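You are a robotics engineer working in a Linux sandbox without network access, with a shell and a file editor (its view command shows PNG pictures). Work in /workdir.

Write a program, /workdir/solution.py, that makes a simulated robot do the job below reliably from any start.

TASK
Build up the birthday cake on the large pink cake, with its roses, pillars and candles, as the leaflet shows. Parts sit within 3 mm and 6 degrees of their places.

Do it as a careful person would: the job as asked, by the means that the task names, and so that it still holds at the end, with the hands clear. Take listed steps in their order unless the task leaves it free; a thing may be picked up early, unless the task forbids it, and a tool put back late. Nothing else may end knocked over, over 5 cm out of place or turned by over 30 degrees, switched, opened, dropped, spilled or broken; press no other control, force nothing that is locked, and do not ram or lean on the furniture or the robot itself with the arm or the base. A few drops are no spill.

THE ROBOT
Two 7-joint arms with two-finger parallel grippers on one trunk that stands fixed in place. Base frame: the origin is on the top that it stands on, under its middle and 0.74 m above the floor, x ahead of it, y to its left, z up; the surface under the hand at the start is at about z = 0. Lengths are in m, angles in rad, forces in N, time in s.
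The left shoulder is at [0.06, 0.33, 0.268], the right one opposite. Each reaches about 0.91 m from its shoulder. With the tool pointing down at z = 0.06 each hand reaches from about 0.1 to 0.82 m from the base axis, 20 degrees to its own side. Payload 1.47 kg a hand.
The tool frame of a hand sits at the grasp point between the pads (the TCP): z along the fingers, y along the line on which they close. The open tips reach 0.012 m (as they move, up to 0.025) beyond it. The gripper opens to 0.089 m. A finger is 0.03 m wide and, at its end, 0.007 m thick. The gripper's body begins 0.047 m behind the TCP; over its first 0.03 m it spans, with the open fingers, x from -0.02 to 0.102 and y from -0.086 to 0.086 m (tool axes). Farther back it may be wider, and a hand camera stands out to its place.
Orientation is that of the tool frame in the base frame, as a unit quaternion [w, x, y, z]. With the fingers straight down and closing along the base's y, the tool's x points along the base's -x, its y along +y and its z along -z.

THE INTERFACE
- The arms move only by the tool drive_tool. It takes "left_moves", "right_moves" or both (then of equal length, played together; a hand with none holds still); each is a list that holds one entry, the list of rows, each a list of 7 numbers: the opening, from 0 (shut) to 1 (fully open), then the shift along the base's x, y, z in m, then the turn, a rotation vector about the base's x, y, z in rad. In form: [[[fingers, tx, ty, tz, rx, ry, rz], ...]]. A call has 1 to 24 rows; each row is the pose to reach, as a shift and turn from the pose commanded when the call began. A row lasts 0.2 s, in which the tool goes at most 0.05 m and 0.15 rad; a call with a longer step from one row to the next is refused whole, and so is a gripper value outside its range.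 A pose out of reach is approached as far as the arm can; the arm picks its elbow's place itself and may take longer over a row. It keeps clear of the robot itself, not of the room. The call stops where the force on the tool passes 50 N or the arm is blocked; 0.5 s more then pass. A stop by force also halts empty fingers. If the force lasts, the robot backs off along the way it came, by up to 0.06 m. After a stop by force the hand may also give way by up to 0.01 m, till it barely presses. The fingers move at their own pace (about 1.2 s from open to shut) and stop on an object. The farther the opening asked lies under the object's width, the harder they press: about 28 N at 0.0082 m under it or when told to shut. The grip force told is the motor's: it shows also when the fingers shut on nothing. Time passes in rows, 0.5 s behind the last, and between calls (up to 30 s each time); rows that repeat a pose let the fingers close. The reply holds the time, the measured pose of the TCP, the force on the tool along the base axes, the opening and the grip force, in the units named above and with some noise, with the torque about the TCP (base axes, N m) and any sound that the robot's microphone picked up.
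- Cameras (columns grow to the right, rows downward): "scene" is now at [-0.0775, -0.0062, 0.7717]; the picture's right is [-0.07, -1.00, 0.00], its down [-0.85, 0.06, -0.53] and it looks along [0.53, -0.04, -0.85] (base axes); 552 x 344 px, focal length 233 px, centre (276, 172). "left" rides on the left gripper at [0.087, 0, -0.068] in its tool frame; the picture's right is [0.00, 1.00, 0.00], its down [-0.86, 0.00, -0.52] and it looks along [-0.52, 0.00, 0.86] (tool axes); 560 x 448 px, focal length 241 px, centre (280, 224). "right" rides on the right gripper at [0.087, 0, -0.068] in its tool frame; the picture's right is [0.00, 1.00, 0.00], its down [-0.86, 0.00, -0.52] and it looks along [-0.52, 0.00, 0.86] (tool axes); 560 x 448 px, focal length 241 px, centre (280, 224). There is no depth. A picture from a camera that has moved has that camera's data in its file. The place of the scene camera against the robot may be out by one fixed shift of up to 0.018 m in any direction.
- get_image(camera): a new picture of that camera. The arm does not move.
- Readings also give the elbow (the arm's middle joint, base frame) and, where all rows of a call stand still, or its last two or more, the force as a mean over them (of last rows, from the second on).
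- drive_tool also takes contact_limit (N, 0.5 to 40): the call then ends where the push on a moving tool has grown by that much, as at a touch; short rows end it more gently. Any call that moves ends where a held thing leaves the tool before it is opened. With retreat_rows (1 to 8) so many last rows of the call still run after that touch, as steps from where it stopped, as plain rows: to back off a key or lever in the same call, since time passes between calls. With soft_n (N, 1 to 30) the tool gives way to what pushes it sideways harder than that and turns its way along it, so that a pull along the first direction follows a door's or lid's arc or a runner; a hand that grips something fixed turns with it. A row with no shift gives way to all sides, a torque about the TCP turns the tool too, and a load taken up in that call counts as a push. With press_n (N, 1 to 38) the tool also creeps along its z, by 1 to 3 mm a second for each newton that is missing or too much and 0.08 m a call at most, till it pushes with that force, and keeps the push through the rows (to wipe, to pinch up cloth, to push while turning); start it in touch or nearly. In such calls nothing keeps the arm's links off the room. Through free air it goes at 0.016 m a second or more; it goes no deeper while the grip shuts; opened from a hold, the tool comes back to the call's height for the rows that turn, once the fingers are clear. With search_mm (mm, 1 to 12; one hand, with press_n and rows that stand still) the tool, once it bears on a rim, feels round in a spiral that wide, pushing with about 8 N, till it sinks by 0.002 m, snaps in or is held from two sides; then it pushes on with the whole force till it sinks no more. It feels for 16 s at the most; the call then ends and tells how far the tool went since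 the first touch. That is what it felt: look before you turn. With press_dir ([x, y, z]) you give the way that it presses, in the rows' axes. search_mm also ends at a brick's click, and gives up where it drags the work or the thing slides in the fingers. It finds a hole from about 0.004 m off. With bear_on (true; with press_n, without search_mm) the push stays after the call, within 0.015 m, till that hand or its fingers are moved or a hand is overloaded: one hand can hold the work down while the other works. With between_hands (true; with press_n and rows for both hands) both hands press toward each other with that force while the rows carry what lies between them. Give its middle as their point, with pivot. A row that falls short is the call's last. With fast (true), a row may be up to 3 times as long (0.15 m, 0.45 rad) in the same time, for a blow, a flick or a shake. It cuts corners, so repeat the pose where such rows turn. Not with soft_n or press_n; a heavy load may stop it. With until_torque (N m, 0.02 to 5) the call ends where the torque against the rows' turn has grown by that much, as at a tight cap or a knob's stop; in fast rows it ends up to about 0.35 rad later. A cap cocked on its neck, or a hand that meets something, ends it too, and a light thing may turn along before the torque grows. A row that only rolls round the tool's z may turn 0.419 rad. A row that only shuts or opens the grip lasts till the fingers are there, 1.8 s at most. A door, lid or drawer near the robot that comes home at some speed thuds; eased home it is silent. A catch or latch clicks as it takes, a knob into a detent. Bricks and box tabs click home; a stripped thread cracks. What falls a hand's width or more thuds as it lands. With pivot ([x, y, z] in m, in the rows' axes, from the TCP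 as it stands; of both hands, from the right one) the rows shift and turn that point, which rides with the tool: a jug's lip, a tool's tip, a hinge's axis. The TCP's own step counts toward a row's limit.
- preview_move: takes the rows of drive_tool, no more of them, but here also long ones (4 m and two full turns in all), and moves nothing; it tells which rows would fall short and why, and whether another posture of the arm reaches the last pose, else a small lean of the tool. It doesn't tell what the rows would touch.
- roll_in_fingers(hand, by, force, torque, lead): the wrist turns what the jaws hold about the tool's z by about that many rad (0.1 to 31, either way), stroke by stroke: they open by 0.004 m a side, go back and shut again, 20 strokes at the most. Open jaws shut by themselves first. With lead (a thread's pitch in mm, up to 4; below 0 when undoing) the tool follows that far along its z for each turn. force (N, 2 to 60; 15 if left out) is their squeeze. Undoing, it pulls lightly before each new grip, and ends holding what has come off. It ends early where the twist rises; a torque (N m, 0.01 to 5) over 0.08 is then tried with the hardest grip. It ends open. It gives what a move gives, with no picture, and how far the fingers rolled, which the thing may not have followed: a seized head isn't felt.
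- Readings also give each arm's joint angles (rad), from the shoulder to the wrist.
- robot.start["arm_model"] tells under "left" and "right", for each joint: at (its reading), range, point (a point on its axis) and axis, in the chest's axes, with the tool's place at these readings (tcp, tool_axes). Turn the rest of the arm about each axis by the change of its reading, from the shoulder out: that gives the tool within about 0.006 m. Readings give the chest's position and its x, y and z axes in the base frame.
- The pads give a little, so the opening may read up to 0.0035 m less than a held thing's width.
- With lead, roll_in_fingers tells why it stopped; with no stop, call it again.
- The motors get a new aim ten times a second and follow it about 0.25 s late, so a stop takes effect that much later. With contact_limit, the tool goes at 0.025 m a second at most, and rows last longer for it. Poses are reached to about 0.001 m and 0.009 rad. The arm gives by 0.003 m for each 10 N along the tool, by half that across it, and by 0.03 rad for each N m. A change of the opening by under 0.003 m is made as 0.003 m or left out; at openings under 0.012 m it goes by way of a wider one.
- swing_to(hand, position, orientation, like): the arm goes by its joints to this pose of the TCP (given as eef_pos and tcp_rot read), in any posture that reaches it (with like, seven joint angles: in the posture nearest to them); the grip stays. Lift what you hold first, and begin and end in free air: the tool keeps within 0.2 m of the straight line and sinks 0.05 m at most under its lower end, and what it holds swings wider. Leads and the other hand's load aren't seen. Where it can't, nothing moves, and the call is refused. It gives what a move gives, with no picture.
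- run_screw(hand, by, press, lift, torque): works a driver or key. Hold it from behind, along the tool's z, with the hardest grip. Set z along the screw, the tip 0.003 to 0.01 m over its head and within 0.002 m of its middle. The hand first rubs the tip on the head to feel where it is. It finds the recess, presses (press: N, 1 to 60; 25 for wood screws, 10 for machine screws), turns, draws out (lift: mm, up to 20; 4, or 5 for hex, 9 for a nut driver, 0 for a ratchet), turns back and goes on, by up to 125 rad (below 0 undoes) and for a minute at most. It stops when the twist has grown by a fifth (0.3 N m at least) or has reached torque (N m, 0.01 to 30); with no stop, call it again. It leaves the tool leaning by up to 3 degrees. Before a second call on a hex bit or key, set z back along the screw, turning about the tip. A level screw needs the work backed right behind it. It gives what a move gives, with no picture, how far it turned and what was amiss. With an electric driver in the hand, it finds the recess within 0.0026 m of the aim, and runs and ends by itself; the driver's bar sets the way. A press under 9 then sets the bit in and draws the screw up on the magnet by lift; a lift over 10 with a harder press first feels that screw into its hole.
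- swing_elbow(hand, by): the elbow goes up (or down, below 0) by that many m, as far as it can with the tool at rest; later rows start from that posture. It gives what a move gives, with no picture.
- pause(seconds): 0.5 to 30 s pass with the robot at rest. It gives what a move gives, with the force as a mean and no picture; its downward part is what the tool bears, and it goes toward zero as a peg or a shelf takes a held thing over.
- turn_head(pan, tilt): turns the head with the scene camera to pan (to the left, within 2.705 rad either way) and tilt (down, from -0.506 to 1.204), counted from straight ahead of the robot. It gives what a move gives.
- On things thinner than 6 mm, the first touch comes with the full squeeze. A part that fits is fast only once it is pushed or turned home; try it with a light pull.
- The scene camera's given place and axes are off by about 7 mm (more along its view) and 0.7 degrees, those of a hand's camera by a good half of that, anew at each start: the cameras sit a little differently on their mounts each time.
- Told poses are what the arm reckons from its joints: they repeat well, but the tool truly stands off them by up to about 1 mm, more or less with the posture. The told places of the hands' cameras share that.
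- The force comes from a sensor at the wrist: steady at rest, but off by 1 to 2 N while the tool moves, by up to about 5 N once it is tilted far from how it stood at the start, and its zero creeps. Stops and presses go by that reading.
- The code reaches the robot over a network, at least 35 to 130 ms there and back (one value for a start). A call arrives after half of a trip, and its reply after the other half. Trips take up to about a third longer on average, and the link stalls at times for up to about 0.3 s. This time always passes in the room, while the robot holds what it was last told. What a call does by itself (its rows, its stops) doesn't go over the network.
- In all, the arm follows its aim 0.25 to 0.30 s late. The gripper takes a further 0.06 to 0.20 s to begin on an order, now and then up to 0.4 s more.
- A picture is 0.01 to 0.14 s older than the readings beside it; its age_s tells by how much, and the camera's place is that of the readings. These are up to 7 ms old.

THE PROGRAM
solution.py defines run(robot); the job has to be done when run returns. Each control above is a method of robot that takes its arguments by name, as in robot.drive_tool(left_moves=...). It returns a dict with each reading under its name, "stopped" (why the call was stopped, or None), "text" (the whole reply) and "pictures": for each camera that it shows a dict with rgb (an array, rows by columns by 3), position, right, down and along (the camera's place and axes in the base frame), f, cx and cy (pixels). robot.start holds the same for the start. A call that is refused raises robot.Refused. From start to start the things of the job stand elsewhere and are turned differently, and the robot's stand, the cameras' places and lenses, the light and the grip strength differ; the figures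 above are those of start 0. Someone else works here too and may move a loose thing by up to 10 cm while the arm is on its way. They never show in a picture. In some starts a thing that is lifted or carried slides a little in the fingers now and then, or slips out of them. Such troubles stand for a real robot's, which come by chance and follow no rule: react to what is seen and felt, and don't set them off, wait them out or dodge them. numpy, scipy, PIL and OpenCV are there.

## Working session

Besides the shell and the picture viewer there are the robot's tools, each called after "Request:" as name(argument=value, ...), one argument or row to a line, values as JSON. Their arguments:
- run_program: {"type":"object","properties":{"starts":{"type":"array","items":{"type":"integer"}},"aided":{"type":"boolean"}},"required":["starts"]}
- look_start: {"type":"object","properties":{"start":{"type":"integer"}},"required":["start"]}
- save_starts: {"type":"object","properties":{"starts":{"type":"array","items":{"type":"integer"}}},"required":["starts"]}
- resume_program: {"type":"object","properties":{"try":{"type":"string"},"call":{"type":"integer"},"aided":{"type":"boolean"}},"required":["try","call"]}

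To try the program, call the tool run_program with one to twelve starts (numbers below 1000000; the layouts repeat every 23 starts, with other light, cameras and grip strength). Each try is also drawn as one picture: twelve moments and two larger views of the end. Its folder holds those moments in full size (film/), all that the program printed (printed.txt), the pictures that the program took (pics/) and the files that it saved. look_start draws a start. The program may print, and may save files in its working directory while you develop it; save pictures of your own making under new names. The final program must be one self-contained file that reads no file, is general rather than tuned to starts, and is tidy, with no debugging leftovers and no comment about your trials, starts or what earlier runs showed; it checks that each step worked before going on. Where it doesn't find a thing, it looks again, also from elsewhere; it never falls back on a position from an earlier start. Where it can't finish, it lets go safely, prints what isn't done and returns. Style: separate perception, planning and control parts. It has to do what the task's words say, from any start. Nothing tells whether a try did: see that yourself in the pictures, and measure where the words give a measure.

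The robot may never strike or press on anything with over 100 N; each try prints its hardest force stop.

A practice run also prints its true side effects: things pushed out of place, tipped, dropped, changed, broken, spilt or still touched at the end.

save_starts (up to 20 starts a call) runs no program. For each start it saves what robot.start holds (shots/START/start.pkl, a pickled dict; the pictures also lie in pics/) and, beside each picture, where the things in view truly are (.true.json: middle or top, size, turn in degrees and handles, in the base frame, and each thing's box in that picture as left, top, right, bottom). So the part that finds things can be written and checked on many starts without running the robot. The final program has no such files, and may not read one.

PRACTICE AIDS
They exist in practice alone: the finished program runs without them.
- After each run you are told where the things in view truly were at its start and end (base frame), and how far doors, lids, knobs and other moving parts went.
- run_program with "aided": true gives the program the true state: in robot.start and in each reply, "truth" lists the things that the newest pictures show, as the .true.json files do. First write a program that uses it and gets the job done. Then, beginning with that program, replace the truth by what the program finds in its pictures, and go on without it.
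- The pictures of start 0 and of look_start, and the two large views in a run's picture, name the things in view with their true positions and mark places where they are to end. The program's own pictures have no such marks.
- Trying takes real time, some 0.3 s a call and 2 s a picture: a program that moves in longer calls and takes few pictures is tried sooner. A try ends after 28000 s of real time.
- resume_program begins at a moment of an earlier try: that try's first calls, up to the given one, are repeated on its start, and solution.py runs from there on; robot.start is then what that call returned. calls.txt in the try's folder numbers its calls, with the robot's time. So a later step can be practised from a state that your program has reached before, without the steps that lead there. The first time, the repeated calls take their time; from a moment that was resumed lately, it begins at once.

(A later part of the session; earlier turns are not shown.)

```bash
cd /workdir; cat src/n_grasp.py; grep -n -i "post\|trunk\|mast" src/*.py
```

```text
# ======================================================================================
# Planning: taking parts and putting them down
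# ======================================================================================

LEAST_GAP = 1.3 * MM
STAND_OFF, LIFT, HOVER = 55 * MM, 45 * MM, 20 * MM
Move = collections.namedtuple('Move', 'cost hand hold opening tool joints')
Move.__doc__ = """A hand's pose at a part, the part's pose in the hand, and the postures from there back to free air."""


def spins(count):
    return frame(about(2, np.linspace(0, 2 * np.pi, count, endpoint=False)))


def backed(tools, distances):
    """The tool poses (n, 4, 4), drawn back along the fingers by each of the distances."""
    return tools[:, None] @ frame(origin=-np.outer(distances, UP))


def drawn_back(tool, distance):
    return shifted(tool, -distance * tool[:3, 2])


def raised(poses, heights):
    return shifted(poses[:, None], np.outer(heights, UP))


@functools.cache
def holds_of(shape):
    """Ways to pinch a shape: its poses in the tool frame, the widths between the pads, and their costs."""
    pitch, depth, across, inset = grid(np.radians(np.arange(-170, 181, 10)), shape.grips,
                                       np.array([-9, 0, 9]) * MM, [min(4.5 * MM, shape.radius - 2 * MM), 8 * MM, 13 * MM]).T
    widths = np.round(2 * shape.radius_at(depth), 4)
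    tips, axes = finger_reach(widths), about(1, pitch)
    holds = frame(axes, np.c_[across, 0 * across, tips - inset] - axes[..., 2] * depth[:, None])
    levels = np.linspace(0, shape.length, 73)
    line = transform(holds, np.outer(levels, UP))
    within = np.minimum(PAD_HALF_WIDTH - np.abs(line[..., 0]), tips[:, None] - line[..., 2])
    excess = 2 * shape.radius_at(levels) - widths[:, None]
    bearing = np.where(np.abs(excess) < 1.2 * MM, np.clip(within, 0, 7 * MM), 0)
    costs = 0.6 * ramp(bearing.max(1), 7 * MM, 4 * MM) + 0.4 * ramp(bearing.sum(1) * levels[1], 6e-5, 1e-5)
    costs += 0.6 * ramp(widths, 0.6 * shape.radius_at(shape.grips[0]) * 2, 0)
    usable = ~((within > -3 * MM) & (excess > 1.5 * MM)).any(1) & (line[..., 2].min(1) > -28 * MM)
    return holds[usable], widths[usable], costs[usable]


def endwise_holds(shape):
    """The same for holds with one pad on either end, which serve to fetch a part out of a corner."""
    across, inset = grid(np.array([-10, -5, 0, 5, 10]) * MM, np.array([5, 8]) * MM).T
    origins = np.c_[across, np.full(len(inset), shape.length / 2), finger_reach(shape.length) - inset]
    return frame(about(0, np.pi / 2), origins), np.full(len(inset), shape.length), 1.5 + ramp(np.abs(across), 0, 15 * MM)


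def pinched(hold, shape):
    """The hold that results when the pads shut on a part: it comes to lie midway between them."""
    endwise = abs(hold[1, 2]) > 0.7
    axis = unit(hold[:3, 2] * ([0, 1, 0] if endwise else [1, 0, 1]))
    depth = shape.length / 2 if endwise else np.clip((UP * finger_reach(0.02) - hold[:3, 3]) @ hold[:3, 2], 0, shape.length)
    axes = axes_along(axis, UP if endwise else np.cross([0, 1, 0], axis))
    return frame(axes, (hold[:3, 3] + hold[:3, 2] * depth) * [1, 0, 1] - axis * depth)


def release_opening(shape, holds):
    """How far the fingers open to leave a part in each of the holds."""
    endwise = np.abs(holds[..., 1, 2]) > 0.7
    return np.where(endwise, shape.length, 2 * shape.radius_at(shape.grips).max()) + 9 * MM


def probes(seat, tool, count, span):
    """Motions by which to try a seat: none at first, then small ones round the aim. The plate is turned as well."""
    along = azimuth_of(tool[:3, 1]) + np.pi / 2
    motions = frame(origin=span * direction(along + np.radians([0, 180, 60, 240, 120, 300])))
    if seat.shape is PLATE:
        turns = seat.pose @ frame(about(2, np.array([1.3, -1.3]) * span / norm(FEET[0, :2]))) @ inverse(seat.pose)
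        motions = np.concatenate([turns, motions])
    return [frame(), *motions[:count]]


class Handling:
    """Chooses how to take a part so that it can also be put where it has to go.

    So that a way that has failed is not chosen over and over, `whim` blurs the costs, and moves
    near the tool poses in `shunned` cost extra.
    """

    def __init__(self, planner):
        self.planner, self.world = planner, planner.world
        self.whim, self.shunned = 0.0, []

    def rate(self, hand, paths, openings, ignore):
        """Which paths (n, k, 4, 4) the hand can follow: indices, joints (m, k, 7), and costs for want of room.

        A path's first pose is its tightest.
        """
        index, gaps = np.arange(len(paths)), np.full(len(paths), World.ROOM)
        for step in range(paths.shape[1]):
            for opening in np.unique(openings[index]):
                rows, body = index[openings[index] == opening], hand_balls(opening)
                room = self.world.clearance(transform(paths[rows, step], body[:, :3]), body[:, 3], ignore)
                gaps[rows] = np.minimum(gaps[rows], room)
            index = index[gaps[index] >= LEAST_GAP]
        kept, joints = self.planner.tracks(hand, paths[index])
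        index = index[kept]
        for end in (0, -1):
            if len(index):
                room = self.planner.clearance(hand, joints[:, end], hand_balls(WIDEST)[-40:], None, ignore)
                index, joints = index[room > 4 * MM], joints[room > 4 * MM]
        tightness = 2 * ramp(gaps[index], 4 * MM, LEAST_GAP) + 0.8 * ramp(gaps[index], 10 * MM, 3 * MM)
        return index, joints, tightness + strain(joints).max(1, initial=0)

    def cheapest(self, hand, holds, kinds, paths, openings, costs, count, ignore=()):
        """Up to `count` moves of different kinds, cheapest first; each path comes with its hold, kind, opening and cost."""
        tools = paths[:, 0]
        costs = costs + 0.5 * (1 + tools[:, 2, 2]) + 1.5 * self.planner.crowding(hand, tools)
        costs += self.planner.random.normal(0, self.whim, len(costs))
        for tool in self.shunned:
            unlike = norm((tools - tool)[:, :3, 3]) + 0.03 * angle_between(tools[:, :3, 2], tool[:3, 2])
            costs += 3 * ramp(unlike, 18 * MM, 6 * MM)
        lowest = transform(tools, hand_balls(openings.min())[::12, :3])[..., 2].min(1)
        order = np.flatnonzero((tools[:, 2, 2] < 0.1) & (lowest > 0))
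        order, best = order[np.argsort(costs[order])], {}
        for batch in np.split(order, range(300, len(order), 300)) if len(order) else ():
            if len(best) >= count and costs[batch[0]] + 0.5 > sorted(move.cost for move in best.values())[count - 1]:
                break
            batch = batch[self.planner.arms[hand].postures(tools[batch])[1].any(-1)]
            for i, joints, extra in zip(*self.rate(hand, paths[batch], openings[batch], ignore)):
                i = batch[i]
                if kinds[i] not in best or costs[i] + extra < best[kinds[i]].cost:
                    best[kinds[i]] = Move(costs[i] + extra, hand, holds[i], openings[i], tools[i], joints)
        return sorted(best.values(), key=lambda move: move.cost)[:count]

    def picks(self, hand, thing, holds, widths, costs, count, sides):
        """The cheapest moves that take the thing in one of the holds, from any of so many sides round its axis."""
        number, spin, slack = grid(range(len(holds)), range(sides), [0, 1]).T
        tools = thing.pose @ spins(sides)[spin] @ inverse(holds)[number]
        paths = np.concatenate([backed(tools, [0, 12 * MM, 28 * MM]), raised(tools, [LIFT]), backed(tools, [STAND_OFF])], 1)
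        openings = np.minimum(widths[number] + np.array([6.5, 15])[slack] * MM, WIDEST)
        return self.cheapest(hand, holds[number], number, paths, openings, costs[number] + 0.4 * (1 - slack), count)

    def eased(self, hand, tool, pick):
        """The pose for a pick after a last look: the given one, or one as near to it as there is room for."""
        turned = frame(pick.tool[:3, :3], tool[:3, 3] + (tool - pick.tool)[:3, 2] * finger_reach(pick.opening))
        tools = np.vstack([[tool, turned], raised(turned[None], [0.7 * MM, 1.5 * MM])[0], [pick.tool]])
        index = self.rate(hand, backed(tools, [0, 12 * MM]), np.full(len(tools), pick.opening), ())[0]
        return tools[index.min()] if len(index) else turned

    def puts(self, hand, thing, holds, hold_costs, goals, costs, rise, count=1):
        """The cheapest moves that bring the thing down to different goals in one of the holds."""
        number, goal = grid(range(len(holds)), range(len(goals))).T
        paths = raised(goals[goal] @ inverse(holds)[number], [0, rise / 3, rise])
        openings = release_opening(thing.shape, holds)[number]
        return self.cheapest(hand, holds[number], goal, paths, openings, hold_costs[number] + costs[goal], count, [thing])

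    def insertion(self, hand, thing, holds, hold_costs, seats, now=None):
        """A move into one of the seats, or None: all the way if there is room for the fingers, else far enough to stand.

        Seats far from the robot are favoured, as the near ones would bar the way to them. If the
        thing's pose is given as `now`, it is turned about its axis as little as may be.
        """
        entry, poses = thing.shape.entry, np.array([seat.pose for seat in seats])
        if now is not None and thing.shape is not PLATE:
            poses = frame(axes_along(-UP, now[:3, 0]), poses[:, :3, 3])
        goals = (poses[:, None] @ spins(4 if thing.shape is PLATE else 24)).reshape(-1, 4, 4)
        costs = 20 * thing.shape.length * ramp(goals[:, 0, 3] - poses[:, 0, 3].max(), 0, -0.06)
        if now is not None:
            costs += 1.5 * np.sqrt(angle_between(goals[:, :3, 0], now[:3, 0] * [1, 1, 0]))
        shorts = np.array([0, entry - 11 * MM] if entry > 15 * MM else [0])
        costs = np.add.outer(costs, 0.9 * (shorts > 0)).ravel()
        goals = raised(goals, shorts).reshape(-1, 4, 4)
        return next(iter(self.puts(hand, thing, holds, hold_costs, goals, costs, entry + LIFT)), None)

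    def tamping(self, thing, seat):
        """A move that sets the shut fingers of either hand on top of a part in its seat, or None."""
        holds = frame(about(1, np.radians([0, 20, -20])), UP * finger_reach(0))
        number, spin = grid(range(len(holds)), range(24)).T
        paths = raised((seat.pose @ spins(24))[spin] @ inverse(holds)[number], [0, LIFT / 3, LIFT])
        moves = [move for hand in HANDS
                 for move in self.cheapest(hand, holds[number], number, paths, np.zeros(len(paths)), 2.0 * (number > 0), 1, [thing])]
        return min(moves, key=lambda move: move.cost, default=None)

    def layings(self, hand, thing, holds, hold_costs, spots, count):
        """Moves that leave the thing at one of the spots: lying if the hold allows that, the plate on its feet."""
        shape = thing.shape
        slopes = [-np.pi / 2] if shape is PLATE else [0, 0.45, -0.45, -0.9, -1.4]
        spot, heading, slope, roll = grid(range(len(spots)), np.arange(8) * np.pi / 4, slopes, np.arange(4) * np.pi / 2).T
        places = spots[spot.astype(int)]
        axes = direction(azimuth_of(places - self.planner.arms[hand].shoulder) + heading, slope)
        lowest = (np.outer(np.sin(slope), shape.depths) - np.outer(np.cos(slope), shape.radii)).min(1) - shape.feet
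        tops = places - axes * [1, 1, 0] * shape.length / 2 + np.outer(1.5 * MM - lowest, UP)
        goals = frame(axes_along(axes, direction(heading, 1.5)) @ about(2, roll), tops)
        return self.puts(hand, thing, holds, hold_costs, goals, 2 * np.abs(slope) + 0.03 * spot, LIFT, count)

    def free_spots(self, hand, board, thing, count=8):
        """Roomy places on the mat or just beside it that suit the hand, best first."""
        spots = transform(board, grid(np.arange(-0.38, 0.39, 0.02), np.arange(-0.22, 0.11, 0.02), [0]))
        level = np.stack([level_under(spots + 0.04 * way, [self.world.mat()]) for way in circle(8)])
        spots = (spots * [1, 1, 0] + level[0, :, None] * UP)[np.ptp(level, axis=0) == 0]
        room = self.world.room(spots + 0.02 * UP, [thing])
        span = norm((spots - self.planner.arms[hand].shoulder)[:, :2])
        room -= max(thing.shape.radius - 0.015, 0)
        costs = ramp(room, 0.09, 0.04) + 3 * np.abs(span - 0.48) + 10 * (room < 0.045)
        costs += 3 * ramp(norm((spots - transform(board, STAND_PLACE[None]))[:, :2]), 0.2, 0.14)
        chosen = []
        while len(chosen) < count:
            chosen.append(spots[costs.argmin()])
            costs = costs + 2 * ramp(norm(spots - chosen[-1]), 0.06, 0)
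        return np.array(chosen)

    def ways_out(self, thing):
        """Level shifts that take a part from its corner into the open without running into anything, and their costs."""
        headings, lengths = circle(24) @ self.world.mat().axes.T, np.arange(19) * 12 * MM
        shifts = (headings[:, None] * lengths[:, None]).reshape(-1, 3)
        balls = thing.shape.balls(thing.pose)
        gaps = self.world.clearance(balls[:, :3] + shifts[:, None], balls[:, 3], [thing]).reshape(len(headings), -1)
        levels = level_under(thing.middle + shifts, [self.world.mat()]).reshape(gaps.shape)
        passable = (gaps > np.minimum(gaps[:, :1], 0) - 3 * MM) & (levels == levels[:, :1])
        line = thing.top + np.outer(np.linspace(0, thing.shape.length, 5), thing.axis)
        room = self.world.room(line + shifts[:, None], [thing]).min(1) - thing.shape.radius
        useful = np.logical_and.accumulate(passable, 1).ravel() & (room > max(room[0], 0) + 5 * MM)
        return shifts[useful], (4 * ramp(room, 30 * MM, 0) + 12 * norm(shifts))[useful]

    def tips_behind(self, thing, shifts):
        """Ways to set shut fingers behind a part, to push it along the shifts: the shift's number, tool, opening and cost."""
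        floor = level_under(thing.middle, [self.world.mat()])
        heights = np.arange(floor + 3 * MM, max(thing.middle[2] + 0.3 * thing.shape.radius, floor + 4 * MM), 5 * MM)[:3]
        way, turn, lean, height, aside = grid(range(len(shifts)), np.arange(4) * np.pi / 2, [0, 0.35, -0.35],
                                              heights, np.array([0, 3, -3]) * MM).T
        ahead, balls = unit(shifts[way.astype(int)]), thing.shape.balls(thing.pose)
        rear = (ahead @ (thing.middle - balls[:, :3]).T + balls[:, 3]).max(1) + PAD_HALF_WIDTH * (1.2 + np.abs(lean))
        tips = thing.middle * [1, 1, 0] - ahead * rear[:, None] + np.cross(UP, ahead) * aside[:, None]
        tips[:, 2] = height + PAD_HALF_WIDTH * np.abs(np.sin(lean))
        tools = upright(tips, azimuth_of(ahead) + turn) @ frame(about(1, lean)) @ frame(origin=-UP * finger_reach(0))
        costs = 60 * (height - floor) + 100 * np.abs(aside) + np.abs(np.cos(turn)) + 2 * np.abs(lean)
        return way.astype(int), tools, 0 * way, costs

    def tips_on_top(self, thing, shifts):
        """The same for finger tips that are set on top of a part, to drag it."""
        depth = min(thing.shape.grips, key=lambda grip: abs(grip - thing.shape.middle))
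        radius = thing.shape.radius_at(depth)
        way, gap, flip, lean = grid(range(len(shifts)), [1, 0], [0, np.pi], [0, 0.3, -0.3]).T
        openings = np.round(gap * radius, 3) * (radius > 6 * MM)
        touch = thing.point(depth) + np.outer(np.sqrt(radius ** 2 - openings ** 2 / 4), UP)
        tips = np.c_[PAD_HALF_WIDTH * np.sign(lean), 0 * lean, -finger_reach(openings)]
        tools = upright(touch, azimuth_of(thing.axis) + flip) @ frame(about(1, lean)) @ frame(origin=tips)
        return way.astype(int), tools, openings, 5 - gap + 3 * np.abs(lean)

    def shoving(self, thing, on_top):
        """A move that pushes or drags a part out of a corner, or None. Its hold tells where the part is to end."""
        shifts, costs = self.ways_out(thing)
        if not len(shifts):
            return None
        way, tools, openings, extra = (self.tips_on_top if on_top else self.tips_behind)(thing, shifts)
        paths = np.concatenate([shifted(tools[:, None], shifts[way, None] * np.linspace(0, 1, 7)[:, None]),
                                raised(shifted(tools, shifts[way]), [LIFT]), raised(tools, [LIFT])], 1)
        holds = inverse(tools) @ shifted(thing.pose, shifts[way])
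        moves = [move for hand in HANDS for move in self.cheapest(hand, holds, way, paths, openings, costs[way] + extra, 1, [thing])]
        return min(moves, key=lambda move: move.cost, default=None)

    def paired(self, thing, onward, inserting):
        """The cheapest pick, by either hand, and the put that `onward(hand, holds, costs)` finds for it; or None."""
        holds, widths, costs = holds_of(thing.shape)
        if not inserting:
            holds, widths, costs = map(np.concatenate, zip(holds_of(thing.shape), endwise_holds(thing.shape)))
        pitches = angle_between(holds[:, :3, 2], UP)
        apt = pitches < (1.65 if inserting else np.inf)
        costs = costs + 0.5 * (pitches if inserting else np.abs(pitches - np.pi / 2))
        for count, sides in ((25, 24), (len(holds), 96)):
            pairs = []
            for hand in HANDS:
                picks = self.picks(hand, thing, holds[apt], widths[apt], costs[apt], count, sides)
                put = picks and onward(hand, np.array([pick.hold for pick in picks]), np.array([pick.cost for pick in picks]))
                pairs += [(pick, put) for pick in picks if put and (pick.hold == put.hold).all()]
            if pairs:
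                return min(pairs, key=lambda pair: pair[1].cost)
        return None


src/b_robot.py:10:HEAD_POST = [Cylinder(np.zeros(3), UP, 0.2, 0.06), Box(frame(origin=(0.02, 0, 0.13)), (0.09, 0.035, 0.07)),
src/b_robot.py:90:    def postures(self, poses):
src/c_world.py:218:        self.items[:] = [Obstacle('head post', HEAD_POST), *UNSEEN]
src/m_plan.py:2:# Planning: postures, routes and viewpoints
src/m_plan.py:19:    """A cost for postures that lie near the wrist's limits or its singularity."""
src/m_plan.py:25:    """Finds postures and routes that keep the arms clear of the world and of each other."""
src/m_plan.py:33:        """The least gap for each posture (n, 7); `body` and `rival` are the hand's and the other arm's balls."""
src/m_plan.py:52:        """The balls (x, y, z, radius) of the arm in each of the postures, as one list."""
src/m_plan.py:58:        joints, usable = self.arms[hand].postures(paths)
src/m_plan.py:101:        """Postures to swing through from start to goal, found on a small lazy roadmap; None if there are none."""
src/m_plan.py:131:        """Whether the straight way between two postures keeps its gap; near the ends theirs will do."""
src/m_plan.py:139:        """Whether the tool keeps so near the straight line between two postures that the robot takes no way of its own."""
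src/m_plan.py:161:            poses = poses[roomy & planner.arms[hand].postures(poses)[1].any(-1)]
src/n_grasp.py:8:Move.__doc__ = """A hand's pose at a part, the part's pose in the hand, and the postures from there back to free air."""
src/n_grasp.py:125:            batch = batch[self.planner.arms[hand].postures(tools[batch])[1].any(-1)]
src/r_motion.py:164:        `track` is the posture for that pose, or several that the hand is about to take, ending with that one.
src/s_scout.py:301:        `track` lists the postures that the hand is about to take.
```

```bash
cd /workdir; cat src/b_robot.py src/m_plan.py; ls runs/036_start152/pics | sort -n | tail -n 60 | grep png | tr '\n' ' '; cat tmp/mont.py
```

```text
# ======================================================================================
# Models: the robot
# ======================================================================================

HANDS = ('left', 'right')
OTHER = {'left': 'right', 'right': 'left'}
WIDEST = 89 * MM
PAD_HALF_WIDTH = 15 * MM
MOUNT = frame(np.array([[0, 1, 0], [-0.8558, 0, -0.5173], [-0.5173, 0, 0.8558]]).T, (0.087, 0, -0.068))
HEAD_POST = [Cylinder(np.zeros(3), UP, 0.2, 0.06), Box(frame(origin=(0.02, 0, 0.13)), (0.09, 0.035, 0.07)),
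             Cylinder(np.array([-0.05, 0, 0.15]), UP, 0.75, 0.075)]


def finger_reach(opening):
    """How far the finger tips stand beyond the tool's origin; they swing on 55 mm links."""
    sideways = 35.5 * MM - (WIDEST - opening) / 2
    return np.sqrt((55 * MM) ** 2 - sideways ** 2) - 30 * MM


def hand_boxes(opening):
    """The hand in the tool frame, as two lists of boxes: the fingers and the rest."""
    gap, tip = opening / 2 / MM, finger_reach(opening) / MM
    knuckle = np.array([46, -44]) + np.array([32, -21]) * opening / WIDEST

    def block(centre, half, axes=np.eye(3)):
        return Box(frame(axes, np.array(centre) * MM), np.array(half) * MM)

    def link(side, a, b, half_x, half_y):
        ends = [np.array([0, side * y, z]) * MM for y, z in (a, b)]
        return Box.between(*ends, half_x * MM, half_y * MM)

    fingers, rest = [], []
    for side in (-1, 1):
        fingers += [block((0, side * (gap + 3.5), tip - 19), (15, 3.5, 19)),
                    block((0, side * (gap + 8.5), tip - 27), (9, 4.5, 18))]
        rest += [link(side, (gap + 10, tip - 47), (20, -68), 15, 7),
                 link(side, (gap + 13, tip - 45), knuckle, 9, 9),
                 link(side, knuckle, (35, -85), 9, 9),
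                 block((0, side * 47, -165), (10, 10, 10))]
    rest += [block((-15, 0, -53), (6, 50, 6)), block((25, 0, -53), (6, 50, 6)),
             block((4.5, 0, -66), (27, 51, 19)), block((0, 0, -112), (37, 50, 37)),
             block((-44, 0, -100), (14, 17, 20)), block((0, 0, -225), (40, 40, 78)),
             block((95, 0, -82), (16, 16, 16), MOUNT[:3, :3]),
             Box.between(np.array([85, 0, -92]) * MM, np.array([38, 0, -124]) * MM, 7 * MM, 7 * MM)]
    return fingers, rest


@functools.lru_cache(64)
def hand_balls(opening):
    """The hand as balls (x, y, z, radius) in the tool frame; all but the fingers get some slack."""
    fingers, rest = hand_boxes(opening)
    corners = grid([-14 * MM, 14 * MM], np.outer([-1, 1], opening / 2 + np.array([1, 6]) * MM).ravel(),
                   [finger_reach(opening) - 1 * MM], [1 * MM])
    return np.vstack([corners] + [box.balls() for box in fingers] + [box.balls() + [0, 0, 0, 3 * MM] for box in rest])


class Arm:
    """Kinematics of one arm, from the model in the start reading."""

    LIMIT_MARGIN = np.array([0.3, 0.15, 0.3, 0.15, 0.35, 0.12, 0.4])
    COLUMN = [(0, 0.11), (0.08, 0.07), (0.14, 0.07), (0.2, 0.07), (0.26, 0.075)]
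    UPPER_ARM = [(0, 82), (0.17, 82), (0.35, 82), (0.35, 40), (0.35, 0), (0.6, 0)]
    BALL_RADII = np.array([56, 56, 56, 56, 56, 60, 60, 60, 60, 60, 85, 70, 62, 62, 70, 58, 58, 58]) * MM

    def __init__(self, start, hand):
        model = start['arm_model'][hand]
        chest = frame(np.array(start['chest axes']).T, start['chest position'])
        self.low, self.high = np.array(model['range']).T
        self.points = transform(chest, np.array(model['point']))
        self.axes = unit(np.array(model['axis']) @ chest[:3, :3].T)
        tool_axes = rotation(rotation_vector(np.array(model['tool_axes']).T))
        self.tool = chest @ frame(tool_axes, model['tcp'])
        self.tool, self.points, self.axes = (x[0] for x in self.forward(-np.array([model['at']])))
        self.shoulder = self.points[1]
        self.column = np.array([[*(self.shoulder - UP * drop), radius] for drop, radius in self.COLUMN])
        self.signs = np.sign(self.axes[range(7), [2, 1, 2, 1, 2, 1, 2]])

    def forward(self, joints):
        """Tool poses, and a point on and the direction of each joint's axis, for joints (n, 7)."""
        turns = rotation(joints[:, :, None] * self.axes)
        axes, shift = np.tile(np.eye(3), (len(joints), 1, 1)), np.zeros((len(joints), 3))
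        points, directions = [], []
        for j in range(7):
            points.append(axes @ self.points[j] + shift)
            directions.append(axes @ self.axes[j])
            axes = axes @ turns[:, j]
            shift = points[-1] - axes @ self.points[j]
        return frame(axes, shift) @ self.tool, np.stack(points, 1), np.stack(directions, 1)

    def postures(self, poses):
        """Elbow-up joints (..., 2, 7) for both wrist branches, and whether each is usable."""
        upper, fore, wrist = np.diff(self.points[[1, 3, 4, 6]], axis=0)
        motion = (poses @ inverse(self.tool))[..., None, :, :]
        turned = motion[..., :3, :3]
        flange = turned @ self.points[6] + motion[..., :3, 3] - self.shoulder
        branch = np.array([1.0, -1.0])
        centre = (flange - turned[..., 2] * wrist[2]) * np.ones((2, 1))
        for _ in range(9):
            span, swivel = norm(centre), azimuth_of(centre)
            slope = np.arctan2(norm(centre[..., :2]), centre[..., 2])
            spread = (upper @ upper - fore @ fore) / span
            cosines = (span + spread) / 2 / norm(upper), (span - spread) / 2 / norm(fore)
            lean = slope - np.arccos(np.clip(cosines[0], -1, 1)) - np.arctan2(upper[0], upper[2])
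            bend = slope + np.arccos(np.clip(cosines[1], -1, 1)) - np.arctan2(fore[0], fore[2])
            forearm = about(2, swivel) @ about(1, bend)
            rest = np.swapaxes(forearm, -1, -2) @ turned
            twist = np.arctan2(branch * rest[..., 1, 2], branch * rest[..., 0, 2])
            nod = branch * np.arccos(np.clip(rest[..., 2, 2], -1, 1))
            previous, centre = centre, flange - forearm @ about(2, twist) @ about(1, nod) @ wrist
        roll = np.arctan2(branch * rest[..., 2, 1], -branch * rest[..., 2, 0])
        joints = np.stack([swivel, lean, 0 * lean, bend - lean, twist, nod, roll], -1) * self.signs
        usable = (norm(centre - previous) < 2 * MM) & (np.maximum(*np.abs(cosines)) < 0.992)
        within = (joints > self.low + self.LIMIT_MARGIN) & (joints < self.high - self.LIMIT_MARGIN)
        return joints, usable & within.all(-1)

    def balls(self, joints, hand):
        """Centres (n, m, 3) and radii (m) of balls that cover the arm and the hand's balls."""
        tools, points, axes = self.forward(joints)
        shoulder, upper_end, elbow, wrist, flange = (points[:, j] for j in (1, 2, 3, 4, 6))
        along = axes[:, 4] * np.sign(np.sum(axes[:, 4] * (wrist - elbow), -1))[:, None]
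        inward, across = (-np.sign(self.shoulder[1]) * self.signs[j] * axes[:, j] for j in (1, 3))
        centres = [shoulder + (upper_end - shoulder) * share + inward * aside * MM for share, aside in self.UPPER_ARM]
        centres += [(centres[-1] + elbow + across * 0.05) / 2] + [elbow + across * aside for aside in (-0.05, 0, 0.05)]
        centres += [wrist - along * back for back in (0.33, 0.26, 0.19, 0.12, 0.05)]
        centres += [wrist - axes[:, 5] * 0.04, wrist + axes[:, 5] * 0.04, (2 * wrist + flange) / 3]
        centres = np.concatenate([np.stack(centres, 1), transform(tools, hand[:, :3])], 1)
        return centres, np.r_[self.BALL_RADII, hand[:, 3]]

    def solids(self, joints, tool, opening):
        """The arm and its hand as solids, to tell what they hide."""
        centres, radii = self.balls(joints[None], np.zeros((0, 4)))
        balls = np.vstack([self.column, np.c_[centres[0], radii]])
        return [Ball(ball[:3], ball[3]) for ball in balls] + [box.moved(tool) for box in sum(hand_boxes(opening), [])]


# ======================================================================================
# Planning: postures, routes and viewpoints
# ======================================================================================

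JOINT_WEIGHTS = np.array([1.0, 1.0, 1.0, 1.0, 0.7, 0.7, 0.4])
ROUTE_GAP = 12 * MM
BENT_BACK = -0.9


def camera_poses(mount, target, eyes, dips=(0.1, 0.4), rolls=12):
    """Tool poses (eyes, dips, rolls) that show the target from the eyes, `dip` above the picture's middle."""
    sight = axes_along(target - eyes)[:, None, None]
    spin = about(2, np.linspace(0, 2 * np.pi, rolls, endpoint=False))
    axes = sight @ spin @ about(0, -np.array(dips))[:, None]
    return frame(axes, eyes[:, None, None]) @ inverse(mount)


def strain(joints):
    """A cost for postures that lie near the wrist's limits or its singularity."""
    return (2 * np.maximum(np.abs(joints[..., [4, 6]]) - 1.9, 0).sum(-1)
            + 3 * np.maximum(0.45 - np.abs(joints[..., 5]), 0) + 2 * np.maximum(BENT_BACK - joints[..., 5], 0))


class Planner:
    """Finds postures and routes that keep the arms clear of the world and of each other."""

    def __init__(self, start, world):
        self.arms = {hand: Arm(start, hand) for hand in HANDS}
        self.world = world
        self.random = np.random.default_rng(0)

    def clearance(self, hand, joints, body, rival=None, ignore=()):
        """The least gap for each posture (n, 7); `body` and `rival` are the hand's and the other arm's balls."""
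        centres, radii = self.arms[hand].balls(joints, body)
        gaps = self.world.clearance(centres, radii, ignore)
        first_of_hand = len(Arm.BALL_RADII)
        own = self.apart(centres[:, first_of_hand:], radii[first_of_hand:], self.arms[hand].column)
        column = self.arms[OTHER[hand]].column
        other = self.apart(centres, radii, column if rival is None else np.vstack([column, rival]))
        return np.minimum(gaps, np.minimum(own, other))

    @staticmethod
    def apart(centres, radii, rival):
        """The least gap between each set of balls and the rival's; small balls are thinned out."""
        mine = (radii > 10 * MM) | (np.arange(len(radii)) % 3 == 0)
        rival = rival[(rival[:, 3] > 10 * MM) | (np.arange(len(rival)) % 3 == 0)]
        centres = centres[:, mine]
        squares = norm(centres)[..., None] ** 2 - 2 * centres @ rival[:, :3].T + norm(rival[:, :3]) ** 2
        return (np.sqrt(np.maximum(squares, 0)) - radii[mine, None] - rival[:, 3]).min((1, 2))

    def occupied(self, hand, joints, body):
        """The balls (x, y, z, radius) of the arm in each of the postures, as one list."""
        centres, radii = self.arms[hand].balls(np.atleast_2d(joints), body)
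        return np.c_[centres.reshape(-1, 3), np.tile(radii, len(centres))]

    def tracks(self, hand, paths):
        """For paths of poses (n, k, 4, 4): which can be followed, and with what joints (m, k, 7)."""
        joints, usable = self.arms[hand].postures(paths)
        joints, usable = np.swapaxes(joints, 1, 2), usable.all(1)
        usable &= np.abs(np.diff(joints, axis=2)).max((2, 3), initial=0) < 0.7
        return np.nonzero(usable)[0], joints[usable]

    def choose(self, hand, poses, costs, now, body, rival=None, count=4):
        """A few cheap and unlike poses that can be taken with a gap all round, as (cost, hand, pose, joints)."""
        index, joints = self.tracks(hand, poses[:, None])
        easy = joints[:, 0, 5] > BENT_BACK
        index, joints, found = index[easy], joints[easy, 0], []
        costs = costs[index] + 0.25 * norm((joints - now) * JOINT_WEIGHTS) + strain(joints)
        costs += 1.5 * self.crowding(hand, poses[index])
        order = np.argsort(costs)[:1500]
        for batch in np.split(order, range(60, len(order), 60)) if len(order) else ():
            for i in batch[self.clearance(hand, joints[batch], body, rival) >= ROUTE_GAP + 5 * MM]:
                if all(np.abs(joints[i] - option[3]).max() > 0.5 for option in found):
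                    barred = self.clearance(hand, np.linspace(now, joints[i], 8), body, rival).min() < -0.03
                    found.append((costs[i] + barred, hand, poses[index[i]], joints[i]))
            if len(found) >= count:
                break
        return sorted(found, key=lambda option: option[0])[:2 * count]

    def crowding(self, hand, tools):
        """How near the wrist comes to the other arm's shoulder, from 0 to 1."""
        wrists = tools[:, :3, 3] - 0.15 * tools[:, :3, 2]
        return ramp(norm((wrists - self.arms[OTHER[hand]].shoulder)[:, :2]), 0.5, 0.25)

    def viewpoints(self, hand, mount, points, blockers, earlier, ranges, elevations, now, body, rival):
        """Views of the points past the blockers, from another side than the earlier eyes; as `choose` gives them."""
        target = points.mean(0)
        azimuth, elevation, span = grid(np.arange(24) * np.pi / 12, elevations, ranges).T
        ways = direction(azimuth, elevation)
        eyes = target + ways * span[:, None]
        near = [solid for solid in blockers if solid.distance(target) < max(ranges)]
        hidden = np.mean([np.min([solid.hit(point, unit(eyes - point)) for solid in near], 0) < span for point in points], 0)
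        costs = 8 * hidden + 10 * (span - ranges[0]) + np.abs(elevation - elevations[0])
        for eye in earlier:
            costs += 3 * ramp(np.abs(ways @ unit(eye - target)), 0.3, 1) ** 2
        poses = camera_poses(mount, target, eyes, (0.15, 0.45))
        costs = np.broadcast_to(costs[:, None, None], poses.shape[:3])
        return self.choose(hand, poses.reshape(-1, 4, 4), costs.ravel(), now, body, rival)

    def route(self, hand, start, goal, body, rival):
        """Postures to swing through from start to goal, found on a small lazy roadmap; None if there are none."""
        arm = self.arms[hand]
        ends = self.clearance(hand, np.array([start, goal]), body, rival)
        blends = start + np.array([0, 1, 0.5, 0.25, 0.75])[:, None] * (goal - start)
        lift, fold = grid([0.12, 0.3, 0.55], [0, 1]).T
        detours = lift[:, None] * arm.signs * (np.outer(fold, np.eye(7)[3]) - np.eye(7)[1])
        vias = (blends[:, None] + detours).reshape(-1, 7)
        spread = self.random.normal(0, 1, (4, *vias.shape)) * [0.3, 0.15, 0, 0.3, 0.45, 0.4, 0.4]
        vias = np.vstack([vias, *(vias + spread)])
        vias = np.clip(vias, arm.low + arm.LIMIT_MARGIN, arm.high - arm.LIMIT_MARGIN)
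        tools = arm.forward(vias)[0]
        fit = (self.clearance(hand, vias, body, rival) > ROUTE_GAP) & (tools[:, 2, 3] < 0.62) & (tools[:, 0, 3] > 0.1)
        nodes = np.vstack([start, goal, vias[fit]])
        needs = np.r_[np.minimum(ends - 1 * MM, ROUTE_GAP), np.full(fit.sum(), ROUTE_GAP)]
        lengths = norm((nodes[:, None] - nodes) * JOINT_WEIGHTS) + 0.6
        checked = set()
        while len(checked) < 400:
            steps = shortest_path(lengths)
            if steps is None:
                break
            fresh = [edge for edge in zip(steps, steps[1:]) if edge not in checked]
            if not fresh:
                return nodes[steps[1:]]
            a, b = fresh[0]
            checked.add((a, b))
            if not self.edge_is_clear(hand, nodes[a], nodes[b], needs[a], needs[b], body, rival):
                lengths[a, b] = lengths[b, a] = np.inf
        return None

    def edge_is_clear(self, hand, a, b, need_a, need_b, body, rival):
        """Whether the straight way between two postures keeps its gap; near the ends theirs will do."""
        sweep = np.abs(b - a) @ [0.6, 0.6, 0.4, 0.5, 0.25, 0.25, 0.11]
        share = np.linspace(0, 1, 3 + int(sweep / 0.02))
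        need = np.minimum(ROUTE_GAP, np.minimum(need_a + 0.05 * sweep * share, need_b + 0.05 * sweep * (1 - share)))
        return all((self.clearance(hand, a + share[some, None] * (b - a), body, rival) >= need[some]).all()
                   for some in (np.s_[1::5], np.s_[:]))

    def is_direct(self, hand, a, b):
        """Whether the tool keeps so near the straight line between two postures that the robot takes no way of its own."""
        tools = self.arms[hand].forward(np.linspace(a, b, 12))[0][:, :3, 3]
        stray = norm(tools - np.linspace(tools[0], tools[-1], 12)).max()
        return stray < 0.06 and tools[:, 2].min() > min(tools[0, 2], tools[-1, 2]) - 0.025


class Coverage:
    """Picks views, one after the other, that show a patch of the table from several sides."""

    def __init__(self, planner, mounts, points, heights, blockers=()):
        self.planner, self.points, self.blockers = planner, points, blockers
        self.seen = []
        self.options = {}
        middle = points.mean(0)
        for hand in HANDS:
            targets = points[planner.random.integers(len(points), size=110)]
            eyes = targets + planner.random.normal(0, 0.07, targets.shape)
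            eyes[:, 2] = planner.random.uniform(*heights, len(eyes))
            poses = np.concatenate([camera_poses(mounts[hand], target + (middle - target) * 0.15, eye[None], [0.3], 10)
                                    for target, eye in zip(targets, eyes)]).reshape(-1, 4, 4)
            places = poses[:, :3, 3]
            roomy = (places[:, 0] > 0.15) & (norm((places - planner.arms[OTHER[hand]].shoulder)[:, :2]) > 0.32)
            poses = poses[roomy & planner.arms[hand].postures(poses)[1].any(-1)]
            self.options[hand] = poses, *self.sight(poses @ mounts[hand])

    def sight(self, cameras):
        """How well each camera shows each point past the fingers, and along which ray."""
        rays = self.points - cameras[:, None, :3, 3]
        local, distance, rays = rays @ cameras[:, :3, :3], norm(rays), unit(rays)
        across, down = np.moveaxis(local[..., :2] / np.maximum(local[..., 2:], 1e-3), -1, 0)
        shown = (down > -0.82) & (((np.abs(across) < 1.05) & (down < 0.14)) | ((np.abs(across) < 0.28) & (down < 0.6)))
        for solid in self.blockers:
            for row, camera, ray, reach in zip(shown, cameras, rays, distance):
                row &= solid.hit(camera[:3, 3], ray) > reach
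        return shown * np.minimum(0.38 / distance, 1) ** 2 * ramp(-rays[..., 2], 0.4, 0.7), rays

    def note(self, camera):
        self.seen.append([x[0] for x in self.sight(camera[None])])

    def next_views(self, hand, now, body):
        """The best views for this hand, as Planner.choose gives them."""
        poses, gain, rays = self.options[hand]
        for earlier, earlier_rays in self.seen:
            alike = ramp(np.einsum('nmi,mi->nm', rays, earlier_rays), 0.85, 0.98)
            gain = gain * (1 - np.sqrt(earlier) * (0.45 + 0.5 * alike))
        far = np.maximum(norm(poses[:, :3, 3] - self.planner.arms[OTHER[hand]].shoulder), 0.1)
        near = norm(poses[:, :3, 3] - self.planner.arms[hand].shoulder)
        return self.planner.choose(hand, poses, near / far * 0.5 - 5 * np.log(gain.mean(1) + 1e-4), now, body)


def shortest_path(lengths):
    """The nodes of the shortest way from node 0 to node 1, or None."""
    cost, before = lengths[0].copy(), np.zeros(len(lengths), int)
    for _ in range(3):
        through = cost[:, None] + lengths
        better = through.min(0) < cost
        before[better], cost[better] = through.argmin(0)[better], through.min(0)[better]
    steps = [1]
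    while steps[-1] != 0:
        steps.append(int(before[steps[-1]]))
    return steps[::-1] if np.isfinite(cost[1]) else None


728_left.png 732_left.png 743_left.png 747_right.png 757_left.png 758_right.png 770_left.png 776_left.png 779_left.png 782_right.png 785_left.png 788_right.png 791_left.png 794_right.png 798_left.png 801_right.png 804_left.png 807_right.png 810_left.png 813_right.png 816_left.png 819_right.png 823_left.png 826_right.png 829_left.png 832_right.png 835_left.png 838_right.png 841_left.png 844_right.png import pickle,numpy as np,cv2,sys
ims=[]
for s in range(20):
    d=pickle.load(open(f'shots/{s}/start.pkl','rb'))
    im=d['pictures']['scene']['rgb'][40:290,100:500].copy()
    cv2.putText(im,str(s),(5,20),0,0.7,(255,255,0),2)
    ims.append(im)
M=np.vstack([np.hstack(ims[i*4:i*4+4]) for i in range(5)])
cv2.imwrite('tmp/m.png',M[:,:,::-1])
```

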